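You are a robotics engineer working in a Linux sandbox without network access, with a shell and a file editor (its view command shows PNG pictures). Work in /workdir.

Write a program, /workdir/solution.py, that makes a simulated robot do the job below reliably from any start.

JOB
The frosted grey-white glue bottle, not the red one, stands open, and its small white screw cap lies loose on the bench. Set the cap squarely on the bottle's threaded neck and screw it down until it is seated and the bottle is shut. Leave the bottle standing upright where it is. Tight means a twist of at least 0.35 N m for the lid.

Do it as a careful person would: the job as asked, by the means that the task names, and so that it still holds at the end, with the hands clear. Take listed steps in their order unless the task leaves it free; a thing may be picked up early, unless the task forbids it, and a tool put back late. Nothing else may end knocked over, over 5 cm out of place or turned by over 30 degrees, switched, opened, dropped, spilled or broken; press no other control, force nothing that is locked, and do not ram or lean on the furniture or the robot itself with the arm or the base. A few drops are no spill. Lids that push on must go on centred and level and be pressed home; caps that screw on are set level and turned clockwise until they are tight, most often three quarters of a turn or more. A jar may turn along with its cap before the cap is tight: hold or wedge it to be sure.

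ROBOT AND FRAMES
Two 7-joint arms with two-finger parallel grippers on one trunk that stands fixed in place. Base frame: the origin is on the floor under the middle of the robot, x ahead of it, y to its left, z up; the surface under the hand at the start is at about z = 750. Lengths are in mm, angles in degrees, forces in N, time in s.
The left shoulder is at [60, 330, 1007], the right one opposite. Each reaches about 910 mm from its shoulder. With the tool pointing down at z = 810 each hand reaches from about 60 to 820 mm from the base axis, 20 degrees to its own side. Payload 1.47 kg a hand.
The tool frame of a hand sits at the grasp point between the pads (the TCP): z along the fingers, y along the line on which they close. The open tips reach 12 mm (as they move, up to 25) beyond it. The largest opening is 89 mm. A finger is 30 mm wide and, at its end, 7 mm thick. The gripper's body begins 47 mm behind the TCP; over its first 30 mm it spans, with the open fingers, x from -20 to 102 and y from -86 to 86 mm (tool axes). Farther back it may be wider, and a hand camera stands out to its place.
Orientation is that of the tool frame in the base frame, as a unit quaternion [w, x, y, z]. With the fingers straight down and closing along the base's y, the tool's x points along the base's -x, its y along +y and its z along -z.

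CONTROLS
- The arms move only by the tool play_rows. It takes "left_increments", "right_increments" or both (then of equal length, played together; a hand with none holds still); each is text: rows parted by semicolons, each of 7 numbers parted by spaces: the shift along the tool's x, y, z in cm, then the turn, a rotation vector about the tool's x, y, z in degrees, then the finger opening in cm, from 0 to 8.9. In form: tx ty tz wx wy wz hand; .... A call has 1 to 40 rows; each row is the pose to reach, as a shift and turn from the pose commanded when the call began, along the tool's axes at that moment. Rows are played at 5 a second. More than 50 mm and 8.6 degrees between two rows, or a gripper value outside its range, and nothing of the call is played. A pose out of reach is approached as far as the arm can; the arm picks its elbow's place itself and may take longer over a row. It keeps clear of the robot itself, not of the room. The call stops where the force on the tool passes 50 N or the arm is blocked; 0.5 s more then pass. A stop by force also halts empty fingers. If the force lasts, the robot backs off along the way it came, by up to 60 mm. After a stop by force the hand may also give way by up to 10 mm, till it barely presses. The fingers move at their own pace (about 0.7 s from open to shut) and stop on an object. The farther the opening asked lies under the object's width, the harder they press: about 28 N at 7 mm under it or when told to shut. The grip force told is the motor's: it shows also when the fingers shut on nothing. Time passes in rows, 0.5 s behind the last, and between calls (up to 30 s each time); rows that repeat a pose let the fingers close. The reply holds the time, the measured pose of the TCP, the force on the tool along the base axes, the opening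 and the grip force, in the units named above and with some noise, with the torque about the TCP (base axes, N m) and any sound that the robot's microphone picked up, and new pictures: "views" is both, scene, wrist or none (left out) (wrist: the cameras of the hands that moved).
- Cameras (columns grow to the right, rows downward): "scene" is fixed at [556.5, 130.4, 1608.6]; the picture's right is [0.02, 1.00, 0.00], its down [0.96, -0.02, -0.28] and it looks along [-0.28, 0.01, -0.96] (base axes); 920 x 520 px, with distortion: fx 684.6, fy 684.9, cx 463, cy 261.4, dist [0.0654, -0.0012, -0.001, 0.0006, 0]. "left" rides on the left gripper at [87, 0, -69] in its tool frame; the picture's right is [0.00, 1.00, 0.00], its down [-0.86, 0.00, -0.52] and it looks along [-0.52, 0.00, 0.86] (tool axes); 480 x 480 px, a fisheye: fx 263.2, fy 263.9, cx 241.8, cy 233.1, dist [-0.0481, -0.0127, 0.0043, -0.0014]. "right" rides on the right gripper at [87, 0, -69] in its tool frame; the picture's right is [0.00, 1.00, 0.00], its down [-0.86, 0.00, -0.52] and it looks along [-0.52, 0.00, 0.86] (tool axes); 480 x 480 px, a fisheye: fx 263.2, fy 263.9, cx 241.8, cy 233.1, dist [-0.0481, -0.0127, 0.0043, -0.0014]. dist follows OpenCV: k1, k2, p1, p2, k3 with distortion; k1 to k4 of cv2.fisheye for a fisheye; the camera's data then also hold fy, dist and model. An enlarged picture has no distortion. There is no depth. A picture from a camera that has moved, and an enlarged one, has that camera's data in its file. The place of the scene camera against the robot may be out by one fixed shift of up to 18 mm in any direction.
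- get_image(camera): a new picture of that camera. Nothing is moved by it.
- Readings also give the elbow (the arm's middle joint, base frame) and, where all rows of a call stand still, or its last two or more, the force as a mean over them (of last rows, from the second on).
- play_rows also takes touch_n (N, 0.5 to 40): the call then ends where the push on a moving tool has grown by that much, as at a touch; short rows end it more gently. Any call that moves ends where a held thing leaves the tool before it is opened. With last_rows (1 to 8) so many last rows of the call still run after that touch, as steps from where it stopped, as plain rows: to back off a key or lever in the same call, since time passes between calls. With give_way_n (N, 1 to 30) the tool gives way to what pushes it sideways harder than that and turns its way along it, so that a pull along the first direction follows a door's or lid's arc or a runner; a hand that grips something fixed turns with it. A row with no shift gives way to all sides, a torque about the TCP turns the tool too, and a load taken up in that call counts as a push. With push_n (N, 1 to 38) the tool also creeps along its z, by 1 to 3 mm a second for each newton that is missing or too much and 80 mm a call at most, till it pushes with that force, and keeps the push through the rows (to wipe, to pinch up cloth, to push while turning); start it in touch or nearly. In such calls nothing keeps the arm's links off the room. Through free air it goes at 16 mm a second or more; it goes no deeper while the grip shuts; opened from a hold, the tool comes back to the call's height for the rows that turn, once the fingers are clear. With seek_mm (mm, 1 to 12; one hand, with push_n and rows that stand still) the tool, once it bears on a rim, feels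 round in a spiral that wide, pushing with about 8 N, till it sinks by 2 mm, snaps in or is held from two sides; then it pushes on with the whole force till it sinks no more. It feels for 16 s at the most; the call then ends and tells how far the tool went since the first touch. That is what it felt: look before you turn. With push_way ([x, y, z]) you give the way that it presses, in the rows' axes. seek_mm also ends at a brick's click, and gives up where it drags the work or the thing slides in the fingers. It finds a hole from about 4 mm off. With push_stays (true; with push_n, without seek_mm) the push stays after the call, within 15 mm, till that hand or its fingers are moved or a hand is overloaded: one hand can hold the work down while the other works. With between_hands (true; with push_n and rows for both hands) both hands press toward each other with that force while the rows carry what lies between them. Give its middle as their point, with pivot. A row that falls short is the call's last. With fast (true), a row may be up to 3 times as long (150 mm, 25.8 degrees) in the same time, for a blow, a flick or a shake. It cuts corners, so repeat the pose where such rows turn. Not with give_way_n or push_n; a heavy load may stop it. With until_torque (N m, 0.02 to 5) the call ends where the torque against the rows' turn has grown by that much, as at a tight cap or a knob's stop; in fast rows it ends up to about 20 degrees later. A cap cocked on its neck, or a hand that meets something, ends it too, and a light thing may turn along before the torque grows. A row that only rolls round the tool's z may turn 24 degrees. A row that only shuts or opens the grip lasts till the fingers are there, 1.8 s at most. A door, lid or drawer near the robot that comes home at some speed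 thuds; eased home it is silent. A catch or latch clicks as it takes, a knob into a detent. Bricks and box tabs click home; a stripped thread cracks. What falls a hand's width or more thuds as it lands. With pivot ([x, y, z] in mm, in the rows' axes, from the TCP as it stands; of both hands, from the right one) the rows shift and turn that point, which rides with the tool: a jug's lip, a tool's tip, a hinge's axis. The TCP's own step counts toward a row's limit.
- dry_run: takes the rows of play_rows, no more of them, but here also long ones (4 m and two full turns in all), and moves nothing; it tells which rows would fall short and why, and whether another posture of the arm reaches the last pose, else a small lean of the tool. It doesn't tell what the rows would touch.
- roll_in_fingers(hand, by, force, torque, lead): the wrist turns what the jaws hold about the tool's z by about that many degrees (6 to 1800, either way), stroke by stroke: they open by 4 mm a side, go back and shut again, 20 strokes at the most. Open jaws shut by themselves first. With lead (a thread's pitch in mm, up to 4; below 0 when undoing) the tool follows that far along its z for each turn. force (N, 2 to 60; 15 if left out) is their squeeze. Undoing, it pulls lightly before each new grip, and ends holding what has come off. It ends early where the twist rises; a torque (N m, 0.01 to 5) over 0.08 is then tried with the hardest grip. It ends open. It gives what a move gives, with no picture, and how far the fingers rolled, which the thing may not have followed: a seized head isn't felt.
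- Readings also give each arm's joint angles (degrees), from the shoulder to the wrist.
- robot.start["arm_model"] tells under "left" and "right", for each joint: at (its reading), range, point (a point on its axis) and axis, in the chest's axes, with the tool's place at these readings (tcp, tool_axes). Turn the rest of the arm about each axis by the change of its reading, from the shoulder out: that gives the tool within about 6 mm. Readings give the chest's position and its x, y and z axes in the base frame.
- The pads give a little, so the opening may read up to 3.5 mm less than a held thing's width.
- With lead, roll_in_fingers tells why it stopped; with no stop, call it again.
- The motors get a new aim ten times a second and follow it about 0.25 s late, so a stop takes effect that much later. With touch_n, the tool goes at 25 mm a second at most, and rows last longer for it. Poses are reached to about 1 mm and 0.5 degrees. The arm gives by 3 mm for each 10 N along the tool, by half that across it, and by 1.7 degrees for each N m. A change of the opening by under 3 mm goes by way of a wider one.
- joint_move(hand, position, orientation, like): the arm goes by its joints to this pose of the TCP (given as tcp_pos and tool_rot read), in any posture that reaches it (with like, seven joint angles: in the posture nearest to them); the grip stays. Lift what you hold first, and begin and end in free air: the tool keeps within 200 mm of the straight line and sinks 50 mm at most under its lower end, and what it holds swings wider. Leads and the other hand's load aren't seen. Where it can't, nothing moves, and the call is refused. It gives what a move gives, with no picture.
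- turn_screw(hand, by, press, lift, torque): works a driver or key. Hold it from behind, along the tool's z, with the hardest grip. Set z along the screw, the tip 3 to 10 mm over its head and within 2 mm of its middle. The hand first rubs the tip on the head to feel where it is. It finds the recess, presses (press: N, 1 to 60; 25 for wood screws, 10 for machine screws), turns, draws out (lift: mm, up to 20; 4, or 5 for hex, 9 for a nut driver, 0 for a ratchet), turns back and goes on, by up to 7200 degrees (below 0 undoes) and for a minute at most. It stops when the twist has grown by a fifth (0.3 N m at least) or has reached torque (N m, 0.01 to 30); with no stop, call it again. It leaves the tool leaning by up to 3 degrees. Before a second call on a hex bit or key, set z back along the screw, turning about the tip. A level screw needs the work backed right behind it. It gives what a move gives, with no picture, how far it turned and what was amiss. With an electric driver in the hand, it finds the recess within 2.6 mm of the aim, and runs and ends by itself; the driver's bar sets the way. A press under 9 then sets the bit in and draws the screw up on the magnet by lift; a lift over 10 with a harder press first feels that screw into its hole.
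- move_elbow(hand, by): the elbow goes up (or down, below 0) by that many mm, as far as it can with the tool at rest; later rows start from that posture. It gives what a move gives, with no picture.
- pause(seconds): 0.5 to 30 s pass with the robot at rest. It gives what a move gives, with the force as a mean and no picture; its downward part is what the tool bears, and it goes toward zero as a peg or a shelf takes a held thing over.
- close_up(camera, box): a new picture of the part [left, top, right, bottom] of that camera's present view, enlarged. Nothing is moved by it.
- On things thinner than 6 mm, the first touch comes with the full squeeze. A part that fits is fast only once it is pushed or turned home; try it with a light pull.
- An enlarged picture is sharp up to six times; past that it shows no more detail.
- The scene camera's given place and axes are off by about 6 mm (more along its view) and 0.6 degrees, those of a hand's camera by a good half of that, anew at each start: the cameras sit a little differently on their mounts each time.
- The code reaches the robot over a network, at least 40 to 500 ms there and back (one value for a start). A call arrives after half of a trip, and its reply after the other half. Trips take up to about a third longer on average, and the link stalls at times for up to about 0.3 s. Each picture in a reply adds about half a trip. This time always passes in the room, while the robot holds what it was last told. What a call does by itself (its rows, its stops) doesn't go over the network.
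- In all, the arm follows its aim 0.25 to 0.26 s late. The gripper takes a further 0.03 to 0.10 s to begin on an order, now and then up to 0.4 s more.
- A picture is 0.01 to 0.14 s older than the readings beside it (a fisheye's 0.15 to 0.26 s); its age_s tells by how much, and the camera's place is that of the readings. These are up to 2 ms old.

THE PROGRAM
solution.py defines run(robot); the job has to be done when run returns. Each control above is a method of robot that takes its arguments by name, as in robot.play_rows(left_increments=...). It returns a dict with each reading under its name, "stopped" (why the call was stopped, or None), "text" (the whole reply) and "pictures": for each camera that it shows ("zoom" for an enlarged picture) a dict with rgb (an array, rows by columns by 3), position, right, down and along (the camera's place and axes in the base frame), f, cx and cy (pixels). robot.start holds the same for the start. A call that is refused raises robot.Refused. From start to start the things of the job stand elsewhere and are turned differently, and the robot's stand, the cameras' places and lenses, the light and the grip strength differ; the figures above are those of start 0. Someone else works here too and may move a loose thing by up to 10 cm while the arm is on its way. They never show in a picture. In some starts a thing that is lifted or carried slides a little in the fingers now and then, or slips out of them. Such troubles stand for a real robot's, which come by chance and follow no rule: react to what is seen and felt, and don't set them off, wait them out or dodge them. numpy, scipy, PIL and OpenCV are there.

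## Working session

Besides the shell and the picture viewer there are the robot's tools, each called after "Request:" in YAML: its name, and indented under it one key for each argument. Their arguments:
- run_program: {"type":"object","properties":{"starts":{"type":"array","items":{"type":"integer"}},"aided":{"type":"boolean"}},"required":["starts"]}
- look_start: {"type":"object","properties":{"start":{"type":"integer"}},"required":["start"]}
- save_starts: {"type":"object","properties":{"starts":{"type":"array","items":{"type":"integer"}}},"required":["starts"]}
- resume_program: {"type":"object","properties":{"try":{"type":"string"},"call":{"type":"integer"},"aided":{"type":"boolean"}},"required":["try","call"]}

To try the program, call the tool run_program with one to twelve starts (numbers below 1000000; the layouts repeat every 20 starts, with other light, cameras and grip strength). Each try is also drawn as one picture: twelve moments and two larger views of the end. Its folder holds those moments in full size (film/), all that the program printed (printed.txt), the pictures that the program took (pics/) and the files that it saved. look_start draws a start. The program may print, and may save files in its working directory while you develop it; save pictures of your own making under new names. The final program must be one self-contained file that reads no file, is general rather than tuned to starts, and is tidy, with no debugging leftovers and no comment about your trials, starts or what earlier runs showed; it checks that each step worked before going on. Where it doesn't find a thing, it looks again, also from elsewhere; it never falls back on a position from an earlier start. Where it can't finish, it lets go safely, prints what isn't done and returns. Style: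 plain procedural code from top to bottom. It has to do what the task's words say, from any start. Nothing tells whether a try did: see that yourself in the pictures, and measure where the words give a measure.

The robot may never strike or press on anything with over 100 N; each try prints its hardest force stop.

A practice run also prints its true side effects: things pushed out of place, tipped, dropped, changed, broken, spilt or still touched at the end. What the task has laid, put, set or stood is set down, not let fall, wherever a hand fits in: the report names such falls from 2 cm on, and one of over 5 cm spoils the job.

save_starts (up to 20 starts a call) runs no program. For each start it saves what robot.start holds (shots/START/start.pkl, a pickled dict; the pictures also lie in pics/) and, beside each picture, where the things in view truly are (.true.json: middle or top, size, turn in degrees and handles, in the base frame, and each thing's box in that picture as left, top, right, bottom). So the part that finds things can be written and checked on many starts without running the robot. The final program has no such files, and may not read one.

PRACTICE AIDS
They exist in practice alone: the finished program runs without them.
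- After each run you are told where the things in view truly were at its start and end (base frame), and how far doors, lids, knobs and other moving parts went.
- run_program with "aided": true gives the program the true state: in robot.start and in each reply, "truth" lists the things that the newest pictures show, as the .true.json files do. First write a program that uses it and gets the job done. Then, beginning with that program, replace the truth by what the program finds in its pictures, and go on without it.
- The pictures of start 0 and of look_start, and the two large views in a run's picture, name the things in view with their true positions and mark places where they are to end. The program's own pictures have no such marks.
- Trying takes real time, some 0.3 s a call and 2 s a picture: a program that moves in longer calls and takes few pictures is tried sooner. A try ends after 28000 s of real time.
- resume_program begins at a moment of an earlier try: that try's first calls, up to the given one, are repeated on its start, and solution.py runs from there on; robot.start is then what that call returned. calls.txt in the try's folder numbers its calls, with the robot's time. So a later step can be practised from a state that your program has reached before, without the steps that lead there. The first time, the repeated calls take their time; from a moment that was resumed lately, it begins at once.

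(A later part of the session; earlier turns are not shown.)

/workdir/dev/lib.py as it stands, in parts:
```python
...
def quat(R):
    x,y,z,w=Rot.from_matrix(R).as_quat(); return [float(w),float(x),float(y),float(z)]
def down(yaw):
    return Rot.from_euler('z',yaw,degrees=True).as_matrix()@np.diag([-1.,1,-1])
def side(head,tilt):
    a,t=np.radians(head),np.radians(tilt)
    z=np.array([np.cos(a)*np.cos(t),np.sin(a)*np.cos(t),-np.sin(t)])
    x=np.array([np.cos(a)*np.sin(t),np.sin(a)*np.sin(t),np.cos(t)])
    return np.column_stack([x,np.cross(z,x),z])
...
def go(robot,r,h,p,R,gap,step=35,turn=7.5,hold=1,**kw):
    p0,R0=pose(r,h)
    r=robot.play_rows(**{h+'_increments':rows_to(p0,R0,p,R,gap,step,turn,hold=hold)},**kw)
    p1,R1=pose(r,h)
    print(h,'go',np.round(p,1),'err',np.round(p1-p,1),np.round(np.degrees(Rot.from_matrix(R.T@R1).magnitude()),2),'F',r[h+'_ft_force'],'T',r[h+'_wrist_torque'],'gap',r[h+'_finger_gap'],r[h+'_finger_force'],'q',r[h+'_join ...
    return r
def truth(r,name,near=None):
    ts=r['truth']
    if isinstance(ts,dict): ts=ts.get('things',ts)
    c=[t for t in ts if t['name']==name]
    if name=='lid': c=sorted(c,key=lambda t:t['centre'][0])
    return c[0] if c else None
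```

View /workdir/pics/a.png

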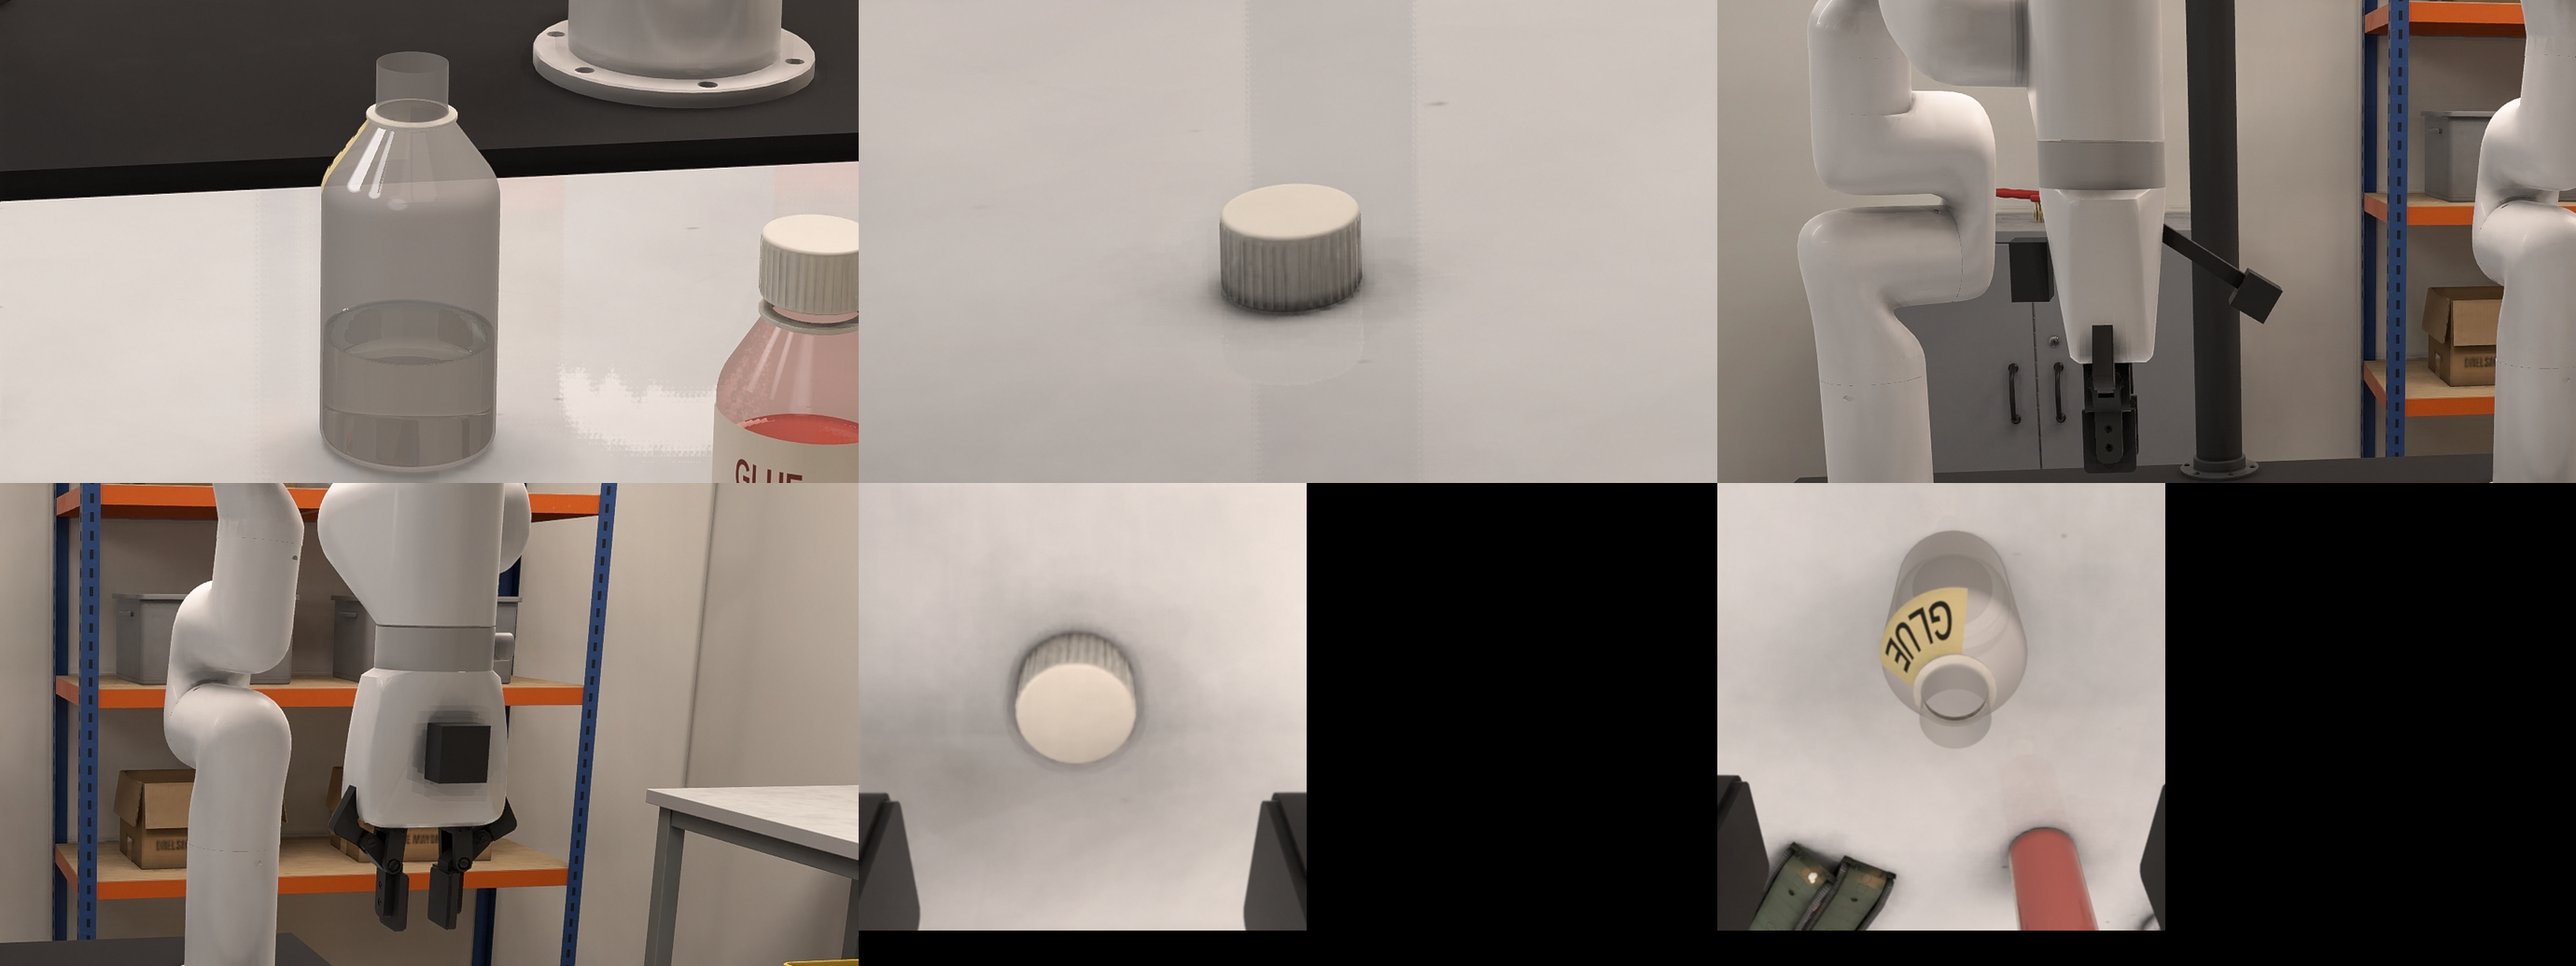

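```bash
cd /workdir; cat > dev/kin.py <<'E'
import numpy as np,pickle
from scipy.optimize import least_squares
from lib import *
def fk(m,q,chest=np.array([0,0,1007.])):
    R=np.eye(3);t=chest.copy();pts=[];axs=[]
    for p,a,q0,qi in zip(m['point'],m['axis'],m['at'],q):
        p=np.array(p);a=np.array(a)/np.linalg.norm(a)
        pts.append(R@p+t);axs.append(R@a)
        Ri=cv2.Rodrigues(a*np.radians(qi-q0))[0]
        t=t+R@(p-Ri@p);R=R@Ri
    return R@np.array(m['tcp'])+t,R@np.array(m['tool_axes']).T,np.array(pts),np.array(axs)
def ik(m,p,R,q0,w=0.02,qref=None):
    lo,hi=np.array(m['range']).T
    qref=np.array(q0 if qref is None else qref)
    def f(q):
        a,B,_,_=fk(m,q)
        return np.r_[a-p,200*cv2.Rodrigues(B@R.T)[0].ravel(),w*(q-qref)]
    s=least_squares(f,np.clip(q0,lo+6,hi-6),bounds=(lo+5,hi-5),max_nfev=60)
    return s.x,np.linalg.norm(s.fun[:6])
if __name__=='__main__':
    d=pickle.load(open('../shots/0/start.pkl','rb'));m=d['arm_model']['left']
    d2=pickle.load(open('../shots/6/start.pkl','rb'))
    print(fk(m,d2['left_joint angles'])[0],d2['left_tcp_pos'])
    for s in range(20):
        e=pickle.load(open(f'../shots/{s}/start.pkl','rb'));print(s,e['left_joint angles'],e['right_joint angles'])
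    for b in [(257,219),(263,72),(331,-7),(472,330),(545,138),(430,200),(471,-176),(333,-123)]:
        for head in [-120,-90,-60,-30,0]:
            R=side(head,8);p=np.array([*b,812.])
            out=[]
            for q0 in ([60,0,-60,120,90,90,0],[60,0,-60,120,-90,90,0],[30,30,-30,120,170,90,0],[30,30,-30,120,-170,90,0],[30,30,-30,120,0,-60,0]):
                q,e=ik(m,p,R,q0)
                if e<1:
                    P=fk(m,q)[2]
                    out.append(f'q{np.round(q).astype(int)} E{np.round(P[3]).astype(int)} W{np.round(P[4]).astype(int)}')
            print(b,head);print(*['     '+o for o in out[:2]],sep='\n')
E
cd dev; python3 kin.py
```

```text
[ 386.9335232    60.88075769 1073.67420563] [386.7, 60.8, 1073.3]
0 [81.0, -55.1, -39.2, 120.5, -32.5, 104.9, -133.4] [37.1, -11.4, 1.4, 106.0, 0.3, 85.4, -141.5]
1 [-76.9, -29.2, 41.1, 126.4, 19.3, 77.1, 135.9] [32.0, 11.0, 10.2, 86.6, -2.0, 82.5, -137.8]
2 [33.7, -16.8, -22.9, 121.5, -6.7, 74.2, -166.5] [47.2, -17.8, -10.0, 117.0, -3.1, 80.6, -141.9]
3 [56.0, -22.6, -30.0, 123.2, -11.4, 76.8, -149.4] [96.0, -29.6, -75.0, 113.5, -29.4, 76.7, -149.5]
4 [-51.7, -22.8, 33.8, 113.9, 12.5, 85.5, 159.0] [36.6, -9.4, 3.2, 105.7, 0.5, 83.7, -140.3]
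5 [37.9, -19.5, -14.6, 117.2, -4.9, 81.8, -155.2] [58.3, -23.5, -20.2, 116.1, -7.9, 86.1, -139.8]
6 [33.1, -10.9, 5.7, 111.0, 1.1, 79.8, -141.4] [-64.9, -38.6, 51.7, 125.9, 29.7, 81.7, 155.1]
7 [49.7, -26.5, -34.7, 125.9, -15.1, 76.8, -158.6] [80.2, -7.1, -35.1, 107.5, -4.1, 78.3, -133.9]
8 [-59.5, -37.3, 43.2, 125.6, 24.6, 84.0, 154.5] [15.7, 3.9, 14.6, 93.2, -1.0, 83.1, -149.7]
9 [33.7, -9.3, 6.3, 112.5, 1.0, 76.7, -140.3] [-55.6, -43.5, 33.8, 124.1, 22.6, 93.8, 151.9]
10 [63.5, -37.6, -34.1, 118.5, -20.1, 93.8, -146.1] [83.4, -17.0, -51.6, 121.2, -14.1, 70.1, -142.0]
11 [-58.2, -34.6, 43.2, 120.7, 23.0, 86.3, 158.0] [36.9, -8.5, 3.4, 105.3, 0.5, 83.2, -139.7]
12 [38.7, -18.1, -14.8, 119.9, -4.7, 77.7, -154.4] [81.6, -27.6, -50.7, 126.3, -22.0, 73.3, -139.1]
13 [33.5, -30.0, -15.6, 120.4, -7.7, 88.7, -159.9] [83.0, -21.5, -50.2, 119.5, -16.9, 75.2, -140.7]
14 [51.6, -25.7, -40.7, 128.5, -17.3, 72.3, -160.7] [28.6, -1.2, 4.0, 110.5, 0.1, 70.7, -147.4]
15 [59.4, -32.1, -31.8, 116.8, -16.3, 91.3, -148.7] [59.8, -24.9, -21.7, 119.9, -9.0, 83.5, -139.1]
16 [41.7, -25.1, -19.6, 121.0, -8.2, 82.9, -155.2] [30.9, -5.7, -1.2, 113.9, -0.1, 71.9, -150.3]
17 [-41.7, -24.2, 18.5, 118.1, 7.5, 85.0, 154.7] [27.2, 3.8, 9.2, 105.3, -0.6, 71.0, -143.5]
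18 [-44.3, -9.7, 32.1, 119.3, 5.5, 69.0, 165.4] [38.0, -7.0, 3.7, 109.8, 0.5, 77.2, -138.5]
19 [84.1, -35.3, -49.3, 122.2, -26.2, 83.2, -136.1] [52.4, -9.4, -23.3, 118.4, -3.9, 70.3, -149.3]
(257, 219) -120
     q[ -28   28    9  142   39   87 -170] E[ 225  406 1243] W[363 428 921]
     q[ 64 111 -78 128  58 173 124] E[225 110 894] W[431 394 888]
(257, 219) -90
     q[  68  -52 -122  164   15   51 -144] E[  10  576 1167] W[212 455 907]
     q[  35  -96 -131  161  -47   68  -94] E[-152  529  942] W[181 463 852]
(257, 219) -60
     q[  -9  -81 -157  176  -71   69 -101] E[-237  305 1005] W[ 71 392 860]
     q[  85   97   -6  176 -109  154 -101] E[ 90  46 921] W[ 71 392 860]
(257, 219) -30
     q[-62 102  -7 174 -88 -90 -96] E[186 575 895] W[  9 275 854]
(257, 219) 0
     q[ -4 -79 151 154 170 -28 -21] E[-234  285 1018] W[  3 192 776]
     q[  58   25   40  175  -83   96 -164] E[ 117  177 1256] W[ 23 198 919]
(263, 72) -120
     q[   3   27    6  144   67   83 -170] E[ 238  314 1245] W[369 281 921]
     q[  92  102  -74  147  138  173 -153] E[102  46 930] W[350 293 913]
(263, 72) -90
     q[  93  -79 -121  170   25    9 -145] E[ 121  620 1035] W[219 308 908]
     q[  64 -106 -150  164  -78   35  -75] E[-34 584 883] W[190 319 827]
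(263, 72) -60
     q[ 110 -103 -163  175  -56  -51 -107] E[167 584 894] W[ 80 245 869]
     q[ 165   71  -35  176 -127   71 -111] E[-213  226 1064] W[ 81 245 874]
(263, 72) -30
     q[  18 -100  150  154  153   -5   -3] E[-216  390  913] W[ 40 195 771]
     q[  99   17   -6  173 -118   85 -170] E[  44  193 1271] W[ 54 178 920]
(263, 72) 0
     q[140  66 -28 138 121 -49   3] E[-142  126 1084] W[  8  76 771]
     q[  18   67   68  156 -112  142  170] E[ 309  196 1101] W[ 29  85 921]
(331, -7) -120
     q[  52   41  -36  127   89  106 -164] E[ 222  170 1199] W[431 206 919]
     q[  95  113  -72  134 -165  161 -102] E[ 85  63 877] W[388 240 862]
(331, -7) -90
     q[  78   39  -52  152  125  106 -162] E[ 144  134 1214] W[308 227 918]
     q[ 105 -111 -132  148  -82   11  -55] E[165 572 869] W[269 244 803]
(331, -7) -60
     q[  85   24  -35  165  170   89 -167] E[ 105  176 1258] W[200 187 920]
     q[ -6  74  36 154 -36 -90 -54] E[ 355  330 1046] W[152 179 802]
(331, -7) -30
     q[  34   24   34  161 -144   91  170] E[ 178  217 1256] W[135 121 921]
     q[ 121   30  -42  157 -130   67 -167] E[  -3  159 1243] W[120  96 920]
(331, -7) 0
     q[128  71 -36 123 114 -47  -6] E[ -96   82 1062] W[ 76 -15 771]
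     q[ 96  28 -12 141 -92  76 169] E[  52  145 1240] W[ 97   7 920]
(472, 330) -120
     q[  -5   59  -26   83   53  125 -165] E[ 333  377 1116] W[572 542 919]
(472, 330) -90
     q[   2   50  -38  111   74  117 -166] E[ 313  353 1162] W[454 564 920]
     q[  77 -111 -104  117  -32   73  -90] E[ 49 604 891] W[396 574 846]
(472, 330) -60
     q[  77  -65 -116  143   41   36 -144] E[  46  609 1111] W[316 512 908]
     q[  54 -111 -119  142  -48   39  -80] E[-58 571 878] W[284 506 834]
(472, 330) -30
     q[  58 -100 -126  164   -6  -18 -119] E[-54 593 925] W[232 392 884]
     q[  77  -86 -139  155  -67  -32  -60] E[ 25 625 989] W[223 398 809]
(472, 330) 0
     q[ 106 -100 -133  159  -36  -90  -85] E[175 591 923] W[227 254 840]
     q[ 103   72  -55  163 -145   61 -117] E[  38   40 1070] W[232 262 880]
(545, 138) -120
     q[  18   66  -34   77   81  123 -150] E[ 340  270 1088] W[630 361 912]
     q[  39  109  -91   83  170  161 -118] E[309 196 913] W[607 379 882]
(545, 138) -90
     q[  33   55  -45  112  104  114 -153] E[ 298  219 1147] W[511 373 914]
     q[ 105 -111 -104  117  -34   45  -86] E[180 576 890] W[469 383 841]
(545, 138) -60
     q[  60   54  -57  139  143  108 -145] E[ 226  131 1154] W[389 320 908]
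     q[  99 -111 -121  132  -83    2  -44] E[146 584 877] W[373 330 792]
(545, 138) -30
     q[  45   28  -26  148  170   78 -167] E[ 202  220 1245] W[334 241 920]
     q[ -5  60  19 138 -22 -90 -21] E[ 338  339 1112] W[311 241 776]
(545, 138) 0
     q[ 86  73 -41 139  47 -61  43] E[ 117   42 1057] W[293 190 792]
     q[  23   27   13  144 -145   78  170] E[ 221  251 1245] W[311 151 921]
(430, 200) -120
     q[  14   49  -29  106   62  115 -167] E[ 310  292 1164] W[532 411 920]
     q[  47  104  -87  106  116  173 -168] E[291 157 932] W[533 411 920]
(430, 200) -90
     q[  24   42  -42  132   85  110 -169] E[ 279  269 1199] W[416 434 920]
     q[  76 -111 -114  137  -42   53  -84] E[ 42 599 882] W[354 445 839]
(430, 200) -60
     q[  75  -89 -117  161   17    2 -134] E[ 31 626 987] W[264 378 898]
     q[  58 -111 -137  154  -77   21  -65] E[-45 570 866] W[246 381 814]
(430, 200) -30
     q[  64   27  -45  172  170   96 -163] E[ 167  197 1251] W[216 298 919]
     q[ 108  -96 -141  165  -45  -67  -87] E[178 594 938] W[180 257 842]
(430, 200) 0
     q[102  78 -33 161  56 -66  63] E[  29   35 1026] W[181 268 812]
     q[  -7   25   43  168 -147   98  170] E[ 224  316 1255] W[196 213 920]
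(471, -176) -120
     q[  54   66  -38   81  112  106 -137] E[ 253  117 1087] W[544  55 901]
     q[  76  113  -91   86 -168  130  -98] E[178  82 893] W[527  72 857]
(471, -176) -90
     q[  78   58  -48  112  142   92 -138] E[ 155   77 1132] W[420  61 902]
     q[ 19  72  15  86 -75 -61  18] E[ 334  223 1052] W[494  78 775]
(471, -176) -60
     q[  73   41  -26  121  170   64 -160] E[ 148  119 1198] W[331  14 917]
     q[ 51  62  -7 111 -14 -76   8] E[ 244  115 1099] W[353  50 772]
(471, -176) -30
     q[ 99  74 -41 112  44 -53  28] E[  49   35 1048] W[269 -19 780]
     q[  56   39    4  118 -147   63  165] E[ 182  141 1203] W[278 -42 919]
(471, -176) 0
     q[ 90  86 -33  58 115 -57 -44] E[ 87  34 983] W[ 219 -229  792]
     q[ 81  50 -15 100 -96  64 150] E[ 113   79 1158] W[ 236 -138  912]
(333, -123) -120
     q[  67   48  -38  118  106  104 -154] E[ 186  118 1173] W[422  97 914]
     q[ 104  113  -76  124 -164  142  -97] E[ 45  61 881] W[389 125 856]
(333, -123) -90
     q[  94   45  -50  142  145   97 -150] E[  83   97 1191] W[295 112 912]
     q[ 154  -89 -127  136  -58  -30  -53] E[341 423 978] W[272 128 801]
(333, -123) -60
     q[104  75 -44 137  15 -90  48] E[  27   37 1048] W[256 123 796]
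     q[ 138   66  -61  145 -162   65 -126] E[-115  108 1101] W[161  52 890]
(333, -123) -30
     q[125  72 -40 133  60 -52  33] E[ -81   73 1059] W[134  39 783]
     q[  74   29    3  139 -132   75  170] E[ 110  150 1239] W[137   5 921]
(333, -123) 0
     q[114  75 -33  91 119 -59 -28] E[ -32   49 1040] W[  79 -159  780]
     q[ 98  40 -14 119 -87  73 157] E[  43  104 1200] W[ 98 -94 916]
```

```bash
cd /workdir/dev; cat > kin2.py <<'E'
from kin import *
d=pickle.load(open('../shots/0/start.pkl','rb'));m=d['arm_model']['left']
lo,hi=np.array(m['range']).T
def ik2(m,p,R,q,fix=None,it=40):
    q=np.array(q,float)
    for _ in range(it):
        a,B,P,A=fk(m,q)
        e=np.r_[p-a,200*cv2.Rodrigues(R@B.T)[0].ravel()]
        if np.linalg.norm(e)<.3: break
        J=np.vstack([np.cross(A,a-P).T,200*A.T])
        if fix is not None: J[:,fix]=0
        dq=np.degrees(J.T@np.linalg.solve(J@J.T+25*np.eye(6),e))
        q=q+dq*min(1,20/np.abs(dq).max())
    return (q+180)%360-180,np.linalg.norm(e),P
for D in [225,330,430,520,620,700,780,860]:
  print('D',D)
  for phi in [-135,-120,-105,-90,-75,-60,-45,-30,-15,0]:
    p=np.array([60+D,330,812.]);R=side(phi,8)
    res=[]
    for q7 in [-160,-150,-135,-120]:
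        best=None
        for q0 in ([0,50,-45,110,110,100,q7],[0,50,-45,110,140,40,q7]):
            q,e,P=ik2(m,p,R,q0,fix=6)
            if e<1 and min((q-lo).min(),(hi-q).min())>5 and q[5]>0: best=(q,P);break
        res.append('-' if best is None else f'{np.round(best[0][:6]).astype(int)} E{np.round(best[1][3]-[60,330,0]).astype(int)}'.replace('  ',' '))
    if any(x!='-' for x in res):print('  ',phi,' | '.join(res[1:]))
E
python3 kin2.py
```

```text
D 225
   -135 - | - | -
   -120 - | - | -
D 330
   -135 [-45 54 29 98 14 107] E[ 205 168 1142] | - | -
   -120 - | - | -
   -105 - | - | -
   -90 - | - | -
   -60 [ 42 96 -70 154 140 167] E[ 249 -156 959] | [ 45 101 -66 155 161 170] E[ 235 -165 928] | -
   -45 [ 45 80 -64 165 144 152] E[ 241 -173 1034] | [ 50 88 -59 166 165 157] E[ 224 -195 989] | -
   -30 [ 49 62 -58 175 155 134] E[ 210 -177 1122] | - | [ 65  79 -43 175 -161 136] E[ 156 -253 1023]
   0 - | - | [ 119  64 -44 175 -126  57] E[-103 -263 1100]
D 430
   -135 [-24 67 11 63 27 123] E[ 268 111 1072] | - | -
   -120 [-30 58  9 81 36 112] E[ 245 129 1116] | - | -
   -105 [-38 51 13 96 43 100] E[ 213 149 1151] | - | -
   -90 [ 29 100 -82 111 132 166] E[277 -94 950] | [ 31 107 -84 114 153 171] E[266 -96 914] | -
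   -75 [ 33 89 -75 125 129 156] E[ 273 -118 998] | [ 36 100 -77 128 150 163] E[ 261 -129 945] | -
   -60 [ 37 76 -69 139 129 143] E[ 261 -133 1059] | [ 42 90 -71 141 151 152] E[ 250 -161 990] | -
   -45 [ 41 62 -64 150 135 128] E[ 235 -141 1123] | [ 49 78 -66 152 155 137] E[ 227 -189 1048] | -
   -30 [ 47 50 -59 160 150 112] E[ 197 -146 1176] | [ 58 65 -61 161 166 119] E[ 185 -210 1108] | -
   -15 - | - | [ 81  69 -55 164 -163  94] E[ 86 -275 1082]
   0 [ 71  37 -51 164 -161  80] E[ 105 -179 1221] | [ 86  53 -56 163 -154  73] E[ 62 -247 1162] | [ 97  69 -57 161 -149  64] E[  7 -287 1086]
D 520
   -120 - | [ -4 97 -79 36 131 152] E[285 73 963] | -
   -105 [ 1 75 -46 67 90 134] E[ 293  33 1049] | [ 12 100 -85 71 143 158] E[293 -11 954] | [ 13 109 -95 73 169 162] E[283 -11 916]
   -90 [ 13 75 -60 89 107 137] E[ 293 -22 1057] | [ 22 96 -80 92 142 154] E[289 -58 968] | [ 23 106 -86 94 166 159] E[278 -62 922]
   -75 [ 18 67 -58 107 111 128] E[ 281 -47 1094] | [ 29 89 -74 110 141 147] E[281 -98 997] | [ 32 101 -79 112 164 152] E[ 269 -109 940]
   -60 [ 23 59 -55 122 118 118] E[ 262 -65 1133] | [ 36 80 -69 125 143 136] E[ 265 -132 1038] | [ 41 94 -73 126 165 142] E[ 252 -154 969]
   -45 [ 29 51 -53 134 130 108] E[ 237 -84 1167] | [ 43 71 -65 137 150 122] E[ 239 -160 1083] | [ 51 86 -68 138 169 128] E[ 224 -196 1007]
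   -30 [ 37 45 -51 144 147 97] E[ 208 -107 1192] | [ 52 62 -61 145 161 106] E[ 202 -184 1124] | -
   -15 [ 48 41 -50 149 168 85] E[ 176 -135 1206] | - | -
   0 [ 61  42 -50 148 -167  71] E[ 142 -173 1203] | [ 75  57 -58 147 -162  67] E[ 112 -239 1144] | [ 84  73 -62 146 -159  61] E[ 76 -281 1071]
D 620
   -90 - | - | [ 7 97 -79 60 152 138] E[294 17 962]
   -75 - | [ 12 75 -55 83 123 122] E[ 294 -19 1052] | [ 21 94 -76 86 156 135] E[290 -57 973]
   -60 - | [ 23 70 -57 102 133 116] E[ 281 -69 1078] | [ 32 89 -71 105 158 127] E[ 275 -113 996]
   -45 [ 5 46 -26 113 121 85] E[ 244  3 1178] | [ 32 65 -56 116 143 105] E[ 259 -108 1106] | [ 42 83 -67 118 163 114] E[ 250 -160 1025]
   -30 [ 21 44 -35 123 143 82] E[ 231 -55 1187] | [ 41 60 -55 125 157 92] E[ 231 -144 1128] | -
   -15 [ 35 44 -40 128 166 73] E[ 211 -106 1189] | - | -
   0 - | [ 62  62 -57 127 -167  58] E[ 166 -219 1121] | [ 71  76 -64 126 -164  54] E[ 141 -258 1054]
D 700
   -75 - | - | [ 3 88 -59 54 137 114] E[296 30 993]
   -60 - | [ -1 64 -28 79 113 91] E[ 284  27 1093] | [ 20 85 -65 82 150 112] E[ 292 -57 1012]
   -45 [-30 54 20 92 100 56] E[ 239 119 1138] | [ 17 62 -42 96 136 89] E[ 276 -48 1109] | [ 32 80 -64 98 158 102] E[ 273 -115 1033]
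   -30 [ 6 48 -19 104 138 68] E[ 252  -7 1165] | [ 29 60 -46 106 153 80] E[ 256 -100 1120] | [ 42 77 -62 108 167 87] E[ 246 -161 1050]
   -15 [ 24 49 -32 110 163 63] E[ 241 -77 1164] | - | -
   0 - | [ 52  66 -55 108 -170  50] E[ 208 -193 1096] | [ 59  80 -65 107 -167  47] E[ 189 -228 1037]
D 780
   -60 - | - | [ -8 82 -23 42 112 82] E[291 62 999]
   -45 - | [ -9 66 -6 68 111 64] E[ 284  52 1081] | [ 17 80 -53 72 149 86] E[ 293 -47 1029]
   -30 [-12 59  5 80 126 50] E[ 273  53 1114] | [ 14 64 -33 83 145 66] E[ 281 -43 1096] | [ 30 78 -57 85 163 74] E[ 276 -108 1040]
   -15 [ 13 57 -21 87 159 51] E[ 271 -41 1124] | [ 29 66 -43 88 167 55] E[ 266 -105 1091] | -
   0 - | - | [ 47  85 -65  84 -168  37] E[ 236 -182 1013]
D 860
   -30 - | - | [ 9 83 -39 46 147 53] E[ 297 -12 1001]
   -15 [ -2 74 -1 50 145 31] E[ 296  10 1038] | [ 12 77 -30 53 159 38] E[ 295 -36 1030] | -
   0 - | [ 24  86 -54  47 -168  21] E[287 -80 996] | [ 27  94 -70  45 -165  19] E[281 -90 969]
```

```bash
cd /workdir; cat >> dev/lib.py <<'E'
def fk(m,q,chest=np.array([0,0,1007.])):
    R=np.eye(3);t=chest.copy();pts=[];axs=[]
    for p,a,q0,qi in zip(m['point'],m['axis'],m['at'],q):
        p=np.array(p);a=np.array(a)/np.linalg.norm(a)
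        pts.append(R@p+t);axs.append(R@a)
        Ri=cv2.Rodrigues(a*np.radians(qi-q0))[0]
        t=t+R@(p-Ri@p);R=R@Ri
    return R@np.array(m['tcp'])+t,R@np.array(m['tool_axes']).T,np.array(pts),np.array(axs)
def ik2(m,p,R,q,fix=None,it=40):
    q=np.array(q,float)
    for _ in range(it):
        a,B,P,A=fk(m,q)
        e=np.r_[p-a,200*cv2.Rodrigues(R@B.T)[0].ravel()]
        if np.linalg.norm(e)<.3: break
        J=np.vstack([np.cross(A,a-P).T,200*A.T])
        if fix is not None: J[:,fix]=0
        dq=np.degrees(J.T@np.linalg.solve(J@J.T+25*np.eye(6),e))
        q=q+dq*min(1,20/np.abs(dq).max())
    return (q+180)%360-180,np.linalg.norm(e),P
def show(tag,r,h):
    print(tag,h,'t',r['t'],r[h+'_tcp_pos'],r[h+'_tool_rot'],'F',r[h+'_ft_force'],'T',r[h+'_wrist_torque'],'gap',r[h+'_finger_gap'],r[h+'_finger_force'],'q',r[h+'_joint angles'],r['stopped'])
    extra=[l for l in r['text'].split('\n') if not l.startswith(('left_','right_','t:','chest'))]
    if extra: print('     ',extra)
E
cat > dev/e2.py <<'E'
def run(robot):
    r=robot.start; M=r['arm_model']
    b=np.array(truth(r,'glue bottle')['centre']); c=np.array(truth(r,'lid')['centre'])
    H,C=('right','left') if b[1]>0 else ('left','right')
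    sg={'left':1,'right':-1}
    for h in (H,C):
        r=robot.joint_move(hand=h,position=[300,sg[h]*360,1080],orientation=quat(down(sg[h]*30)),like=[40,-30,-30,130,-10,80,-140]); show('park',r,h)
    yaw=sg[C]*0
    r=go(robot,r,C,[c[0],c[1],960],down(yaw),50)
    r=go(robot,r,C,[c[0],c[1],800],down(yaw),50)
    r=go(robot,r,C,[c[0],c[1],777],down(yaw),50,views='wrist')
    r=robot.play_rows(**{C+'_increments':'0 0 0 0 0 0 0; 0 0 0 0 0 0 0'},views='wrist'); show('grip',r,C)
    r=go(robot,r,C,[c[0],c[1],960],down(yaw),0)
    r=go(robot,r,C,[b[0],b[1],960],down(yaw),0)
    az=np.degrees(np.arctan2(b[1]-sg[H]*330,b[0]-60)); head=az-sg[H]*50
    R=side(head,8); u=np.array([np.cos(np.radians(head)),np.sin(np.radians(head)),0])
    g=np.array([b[0],b[1],812])-6*u
    pre=g-90*u
    q,e,P=ik2(M[H],pre+[0,0,120],R,[20,50,-45,110,120,100,-155],fix=6); print(q,e,P[3],P[4])
    r=robot.joint_move(hand=H,position=list(pre+[0,0,120]),orientation=quat(R),like=list(q)); show('pre',r,H)
    r=go(robot,r,H,pre,R,89,views='both')
    r=go(robot,r,H,g,R,89,step=15,hold=2,views='both')
    r=robot.play_rows(**{H+'_increments':'0 0 0 0 0 0 0; 0 0 0 0 0 0 0'},views='both'); show('hold',r,H)
    print(truth(r,'glue bottle'))
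    r=go(robot,r,C,[b[0],b[1],960],down(head+180),0)
    r=go(robot,r,C,[b[0],b[1],915],down(head+180),0,step=15,hold=2)
    r=go(robot,r,C,[b[0],b[1],908],down(head+180),0,step=15,hold=2,views='both')
    robot.close_up(camera=H,box=[140,0,340,200]);robot.close_up(camera=C,box=[140,150,340,350])
    print(truth(r,'lid'))
    r=go(robot,r,C,[b[0],b[1],880],down(head+180),0,step=1.5,touch_n=3,views='both'); show('touch',r,C)
    robot.close_up(camera=H,box=[140,0,340,200])
    print(truth(r,'lid'))
E
cat dev/lib.py dev/e2.py > solution.py
```

```text
(no output)
```

Request:
run_program:
  starts: [14]
  aided: true

```text
start 14: the program crashed; ended at 29 s after 18 calls; force stops 0; side effects: glue bottle is still touched; glue bottle/cap is still touched; picture: runs/003_start14/film.png
truly, at the start (base frame, mm): glue bottle middle [456.0, 135.0, 811.0], turned -49.0 degrees; lid middle [420.0, -20.0, 758.0], turned 90.0 degrees; lid middle [650.0, 200.0, 878.0], turned 46.0 degrees; bag of spare wheels middle [592.0, 332.0, 754.0]; frosted plastic cup middle [609.0, 433.0, 793.0], turned 90.0 degrees; glue remover bottle middle [650.0, 200.0, 816.0], turned 46.0 degrees; domed cream lid middle [666.0, 341.0, 779.0], turned 90.0 degrees; hand cream pot middle [666.0, 341.0, 759.0], turned 90.0 degrees; hair tie middle [667.0, 344.0, 752.0]; glue-stained reject hull middle [693.0, 16.0, 767.0], turned 152.0 degrees; hatch cover middle [667.0, 432.0, 752.0], turned 90.0 degrees; mud flap middle [688.0, 429.0, 754.0], turned -171.0 degrees; masking tape middle [545.0, 570.0, 762.0], turned 90.0 degrees; rolled tape stub middle [715.0, 346.0, 754.0], turned 93.0 degrees; mud flap middle [697.0, 422.0, 754.0], turned 10.0 degrees; tank hull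 middle [710.0, 55.0, 759.0], turned 151.0 degrees
truly, at the end (base frame, mm): glue bottle middle [455.0, 135.0, 812.0], turned -49.0 degrees; lid middle [456.0, 136.0, 935.0], turned 13.0 degrees; glue remover bottle middle [650.0, 200.0, 816.0], turned 46.0 degrees; lid middle [650.0, 200.0, 878.0], turned 46.0 degrees; bag of spare wheels middle [592.0, 332.0, 754.0]; glue-stained reject hull middle [693.0, 16.0, 767.0], turned 152.0 degrees; tank hull middle [710.0, 55.0, 759.0], turned 151.0 degrees; domed cream lid middle [666.0, 341.0, 779.0], turned 90.0 degrees; hand cream pot middle [666.0, 341.0, 759.0], turned 90.0 degrees; hair tie middle [667.0, 344.0, 752.0]; spare wheel middle [727.0, 306.0, 753.0], turned 90.0 degrees; taped toothpick middle [751.0, 239.0, 752.0], turned -173.0 degrees; spare wheel middle [751.0, 282.0, 751.0], turned 90.0 degrees; frosted plastic cup middle [609.0, 433.0, 793.0], turned 90.0 degrees; armour plate middle [725.0, 331.0, 752.0], turned 130.0 degrees; rolled tape stub middle [715.0, 346.0, 754.0], turned 93.0 degrees
truly, parts that move: dial turns from 0 (shut) to 355 (open) degrees: 0 at the start, 0 to 0 on the way, 0 at the end; drying fan speed dial turns from 0 (shut) to 120 (open) degrees: 0 at the start, 0 to 0 on the way, 0 at the end
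152.9] None
[  -8.52571848   22.73995501   28.32375339  125.17984172   92.88376415
   70.62607939 -155.        ] 68.1743328096494 [ 215.99728329 -365.20168528 1258.08059344] [ 452.61990572 -212.05401042 1048.5937341 ]
pre right t 17.2 [472.5, 40.2, 932.4] [-0.501, 0.486, 0.578, 0.423] F [-1.3, 0.2, 0.3] T [0.0, -0.02, 0.03] gap 88.9 0.0 q [-2.8, 24.5, 22.8, 120.8, 86.4, 71.2, -143.2] None
right go [472.   40.3 812. ] err [-0.2 -0.9 -0.5] 0.23 F [-0.8, 0.5, 0.0] T [-0.03, 0.04, 0.04] gap 88.9 0.1 q [-0.7, 42.6, 20.4, 115.7, 86.1, 68.0, -156.1] None
right go [457.  129.1 812. ] err [-0.8  1.1 -0.6] 0.24 F [0.5, 0.4, 0.1] T [0.01, 0.01, -0.04] gap 88.9 0.1 q [7.3, 46.6, 25.2, 110.1, 93.5, 59.9, -156.1] None
hold right t 22.7 [456.2, 130.1, 811.5] [-0.501, 0.489, 0.575, 0.424] F [-0.5, 0.5, 0.3] T [0.0, -0.01, 0.0] gap 54.6 27.3 q [7.3, 46.5, 25.2, 110.1, 93.5, 59.9, -156.0] None
      ["right joints allow a turn about the tool's z of: [330.0, -20.0]"]
{'name': 'glue bottle', 'centre': [455.0, 135.0, 812.0], 'size': [55.0, 55.0, 123.0], 'yaw': -49.0, 'tilt': 0, 'foot_top_z': [750.0, 873.0]}
left go [456. 135. 960.] err [-0.1 -0.2  0.5] 3.34 F [0.1, -0.7, 0.3] T [-0.02, -0.01, -0.03] gap 27.5 27.6 q [151.8, -106.4, -46.5, 115.7, -87.7, 135.6, -175.3] None
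left go [456. 135. 915.] err [ 0.2  0.3 42.2] 3.35 F [0.8, 0.8, -0.1] T [-0.03, 0.01, -0.03] gap 27.5 27.9 q [154.2, -109.1, -44.2, 115.5, -89.8, 138.7, -175.3] None
left go [456. 135. 908.] err [-0.1  0.9 46.9] 3.34 F [0.5, -0.7, 0.5] T [-0.02, -0.01, 0.0] gap 27.5 27.9 q [152.3, -107.8, -46.2, 115.9, -88.6, 136.6, -175.5] None
{'name': 'lid', 'centre': [456.0, 136.0, 935.0], 'size': [28.0, 28.0, 16.0], 'yaw': 13.0, 'tilt': 0, 'foot_top_z': [927.0, 943.0]}
Traceback (most recent call last):
  File "solution.py", line 84, in run
    r=go(robot,r,C,[b[0],b[1],880],down(head+180),0,step=1.5,touch_n=3,views='both'); show('touch',r,C)
  File "solution.py", line 22, in go
    r=robot.play_rows(**{h+'_increments':rows_to(p0,R0,p,R,gap,step,turn,hold=hold)},**kw)
Refused: the rows must be a list of 1 to 40 entries
```

```bash
cd /workdir; cut -c1-260 runs/003_start14/printed.txt | head -16
```

```text
park right t 2.0 [300.0, -360.1, 1079.7] [0.002, 0.259, 0.966, 0.001] F [0.9, -1.2, 0.2] T [-0.02, 0.01, -0.01] gap 88.9 0.0 q [27.6, -51.3, -20.1, 135.5, -15.6, 93.6, -136.3] None
park left t 3.2 [300.1, 359.9, 1080.8] [0.0, -0.26, 0.966, -0.003] F [1.0, 0.6, 0.8] T [0.0, -0.03, -0.04] gap 88.8 0.1 q [27.9, -51.1, -20.3, 135.2, -15.4, 93.8, -136.2] None
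left go [420. -20. 960.] err [-2.6 -1.2 -3.4] 0.38 F [1.1, 0.5, -0.3] T [0.0, 0.01, 0.0] gap 50.3 0.0 q [49.9, 6.7, -5.5, 110.7, 0.3, 62.9, -135.6] None
left go [420. -20. 800.] err [2.8 2.2 0. ] 0.53 F [0.1, 0.4, 0.2] T [0.01, 0.01, -0.05] gap 50.3 0.0 q [47.2, 20.3, -3.5, 120.5, 2.0, 39.5, -138.0] None
left go [420. -20. 777.] err [ 0.4 -0.6  1.1] 0.28 F [0.0, -0.3, 0.3] T [0.03, -0.01, 0.0] gap 50.3 0.0 q [49.3, 23.1, -5.2, 120.8, 3.6, 36.4, -138.2] None
grip left t 10.6 [420.3, -20.6, 778.2] [-0.002, -0.001, 1.0, 0.001] F [-1.0, -0.2, 0.5] T [-0.02, 0.03, 0.0] gap 27.5 28.3 q [49.3, 23.1, -5.2, 120.8, 3.6, 36.4, -138.2] None
      ["left joints allow a turn about the tool's z of: [80.0, -350.0]"]
left go [420. -20. 960.] err [-3.8  0.8 -0.5] 0.5 F [0.8, 0.2, -0.7] T [0.01, 0.02, -0.05] gap 27.5 28.2 q [48.1, 5.7, -3.8, 111.5, 0.5, 62.4, -135.8] None
left go [456. 135. 960.] err [-0.1  0.   0.1] 0.28 F [0.4, -0.2, 0.5] T [0.02, -0.03, -0.02] gap 27.5 28.0 q [38.1, -4.8, -11.5, 123.3, -1.2, 61.6, -152.9] None
[  -8.52571848   22.73995501   28.32375339  125.17984172   92.88376415
   70.62607939 -155.        ] 68.1743328096494 [ 215.99728329 -365.20168528 1258.08059344] [ 452.61990572 -212.05401042 1048.5937341 ]
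pre right t 17.2 [472.5, 40.2, 932.4] [-0.501, 0.486, 0.578, 0.423] F [-1.3, 0.2, 0.3] T [0.0, -0.02, 0.03] gap 88.9 0.0 q [-2.8, 24.5, 22.8, 120.8, 86.4, 71.2, -143.2] None
right go [472.   40.3 812. ] err [-0.2 -0.9 -0.5] 0.23 F [-0.8, 0.5, 0.0] T [-0.03, 0.04, 0.04] gap 88.9 0.1 q [-0.7, 42.6, 20.4, 115.7, 86.1, 68.0, -156.1] None
right go [457.  129.1 812. ] err [-0.8  1.1 -0.6] 0.24 F [0.5, 0.4, 0.1] T [0.01, 0.01, -0.04] gap 88.9 0.1 q [7.3, 46.6, 25.2, 110.1, 93.5, 59.9, -156.1] None
hold right t 22.7 [456.2, 130.1, 811.5] [-0.501, 0.489, 0.575, 0.424] F [-0.5, 0.5, 0.3] T [0.0, -0.01, 0.0] gap 54.6 27.3 q [7.3, 46.5, 25.2, 110.1, 93.5, 59.9, -156.0] None
      ["right joints allow a turn about the tool's z of: [330.0, -20.0]"]
```

View /workdir/runs/003_start14/film.png

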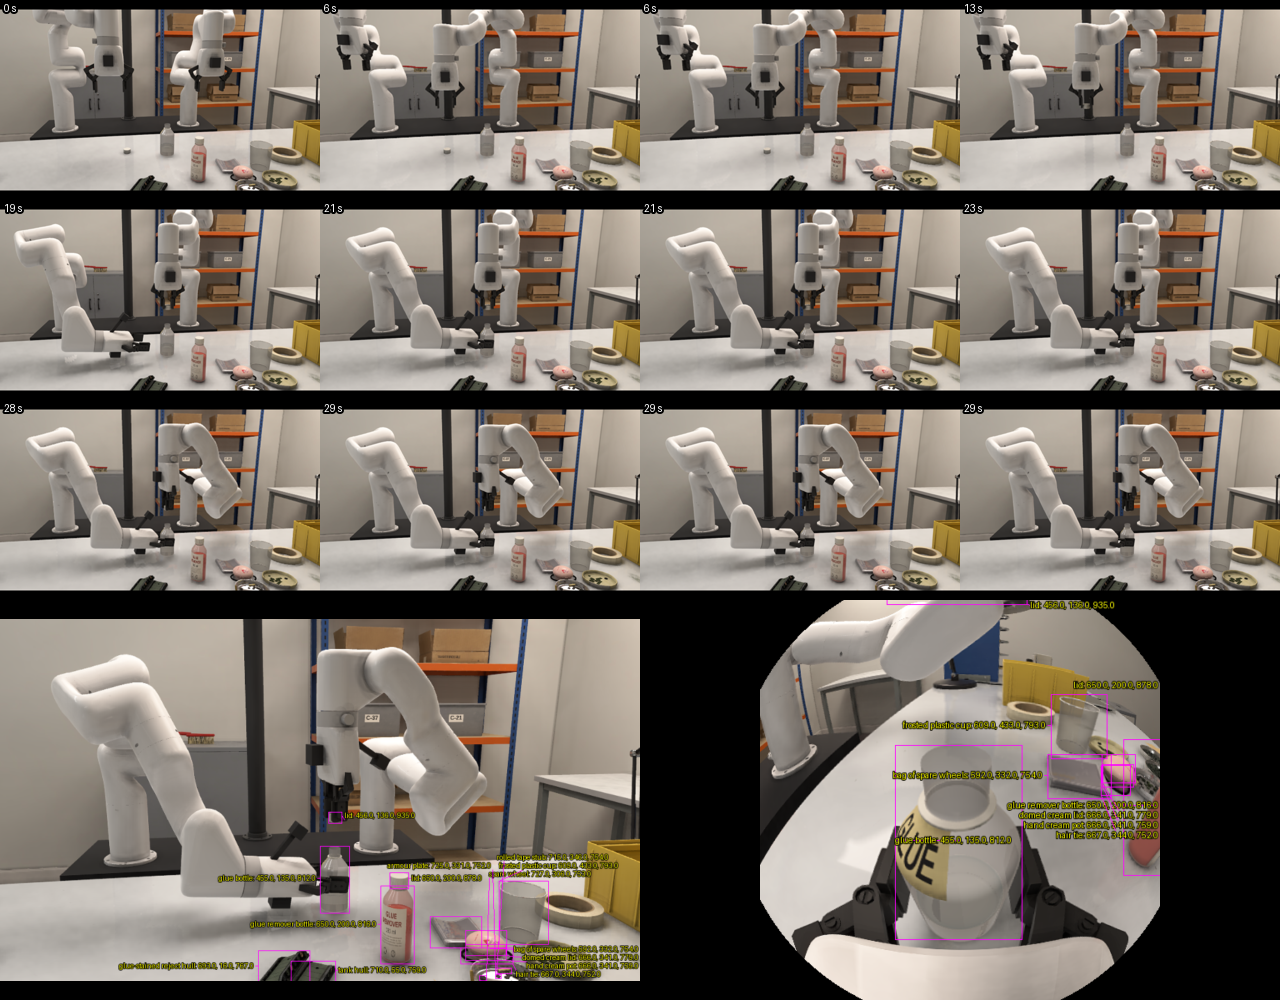

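```bash
cd /workdir; cat > dev/e3.py <<'E'
def run(robot):
    r=robot.start; M=r['arm_model']
    b=np.array(truth(r,'glue bottle')['centre']); c=np.array(truth(r,'lid')['centre'])
    H,C=('right','left') if b[1]>0 else ('left','right')
    sg={'left':1,'right':-1}
    r=robot.joint_move(hand=H,position=[300,sg[H]*360,1080],orientation=quat(down(sg[H]*30)),like=[40,-30,-30,130,-10,80,-140]); show('park',r,H)
    yaw=180
    r=robot.joint_move(hand=C,position=[400,sg[C]*200,1050],orientation=quat(down(yaw)),like=[20,-10,0,120,0,70,20]); show('park',r,C)
    r=go(robot,r,C,[c[0],c[1],960],down(yaw),50)
    r=go(robot,r,C,[c[0],c[1],800],down(yaw),50)
    r=go(robot,r,C,[c[0],c[1],777],down(yaw),50,step=10,hold=2,views='wrist')
    r=robot.play_rows(**{C+'_increments':'0 0 0 0 0 0 0; 0 0 0 0 0 0 0'},views='wrist'); show('grip',r,C)
    r=go(robot,r,C,[c[0],c[1],960],down(yaw),0)
    r=go(robot,r,C,[b[0],b[1],960],down(yaw),0)
    az=np.degrees(np.arctan2(b[1]-sg[H]*330,b[0]-60)); head=az-sg[H]*50
    R=side(head,8); u=np.array([np.cos(np.radians(head)),np.sin(np.radians(head)),0])
    g=np.array([b[0],b[1],812])-6*u
    pre=g-90*u
    q,e,P=ik2(M[H],g,R,[20,50,-45,110,120,100,-148],fix=6); print(q,e,P[3],P[4])
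    q,e,P=ik2(M[H],pre,R,q);q,e,P=ik2(M[H],pre+[0,0,120],R,q); print(q,e,P[3],P[4])
    r=robot.joint_move(hand=H,position=list(pre+[0,0,120]),orientation=quat(R),like=list(q)); show('pre',r,H)
    r=go(robot,r,H,pre,R,89,views='wrist')
    r=go(robot,r,H,g,R,89,step=15,hold=2,views='wrist')
    r=robot.play_rows(**{H+'_increments':'0 0 0 0 0 0 0; 0 0 0 0 0 0 0'},views='wrist'); show('hold',r,H)
    print(truth(r,'glue bottle'));b=np.array(truth(r,'glue bottle')['centre'])
    r=go(robot,r,C,[b[0],b[1],915],down(yaw),0,step=15,hold=2)
    r=go(robot,r,C,[b[0],b[1],908],down(yaw),0,step=15,hold=2,views='both')
    robot.close_up(camera=H,box=[140,0,340,200]);robot.close_up(camera=C,box=[140,150,340,350])
    print(truth(r,'lid'))
    r=go(robot,r,C,[b[0],b[1],880],down(yaw),0,step=1.5,touch_n=3,views='both'); show('touch',r,C)
    robot.close_up(camera=H,box=[140,0,340,200])
    print(truth(r,'lid'))
    for k in range(8):
        r=robot.play_rows(**{C+'_increments':'; '.join(f'0 0 0 0 0 {5*i} 0' for i in (1,2,3,4,4,4))},push_n=5,until_torque=0.3,views='wrist'); show('turn',r,C);print(truth(r,'lid'))
    robot.close_up(camera=H,box=[140,0,340,200])
E
cat dev/lib.py dev/e3.py > solution.py
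```

```text
(no output)
```

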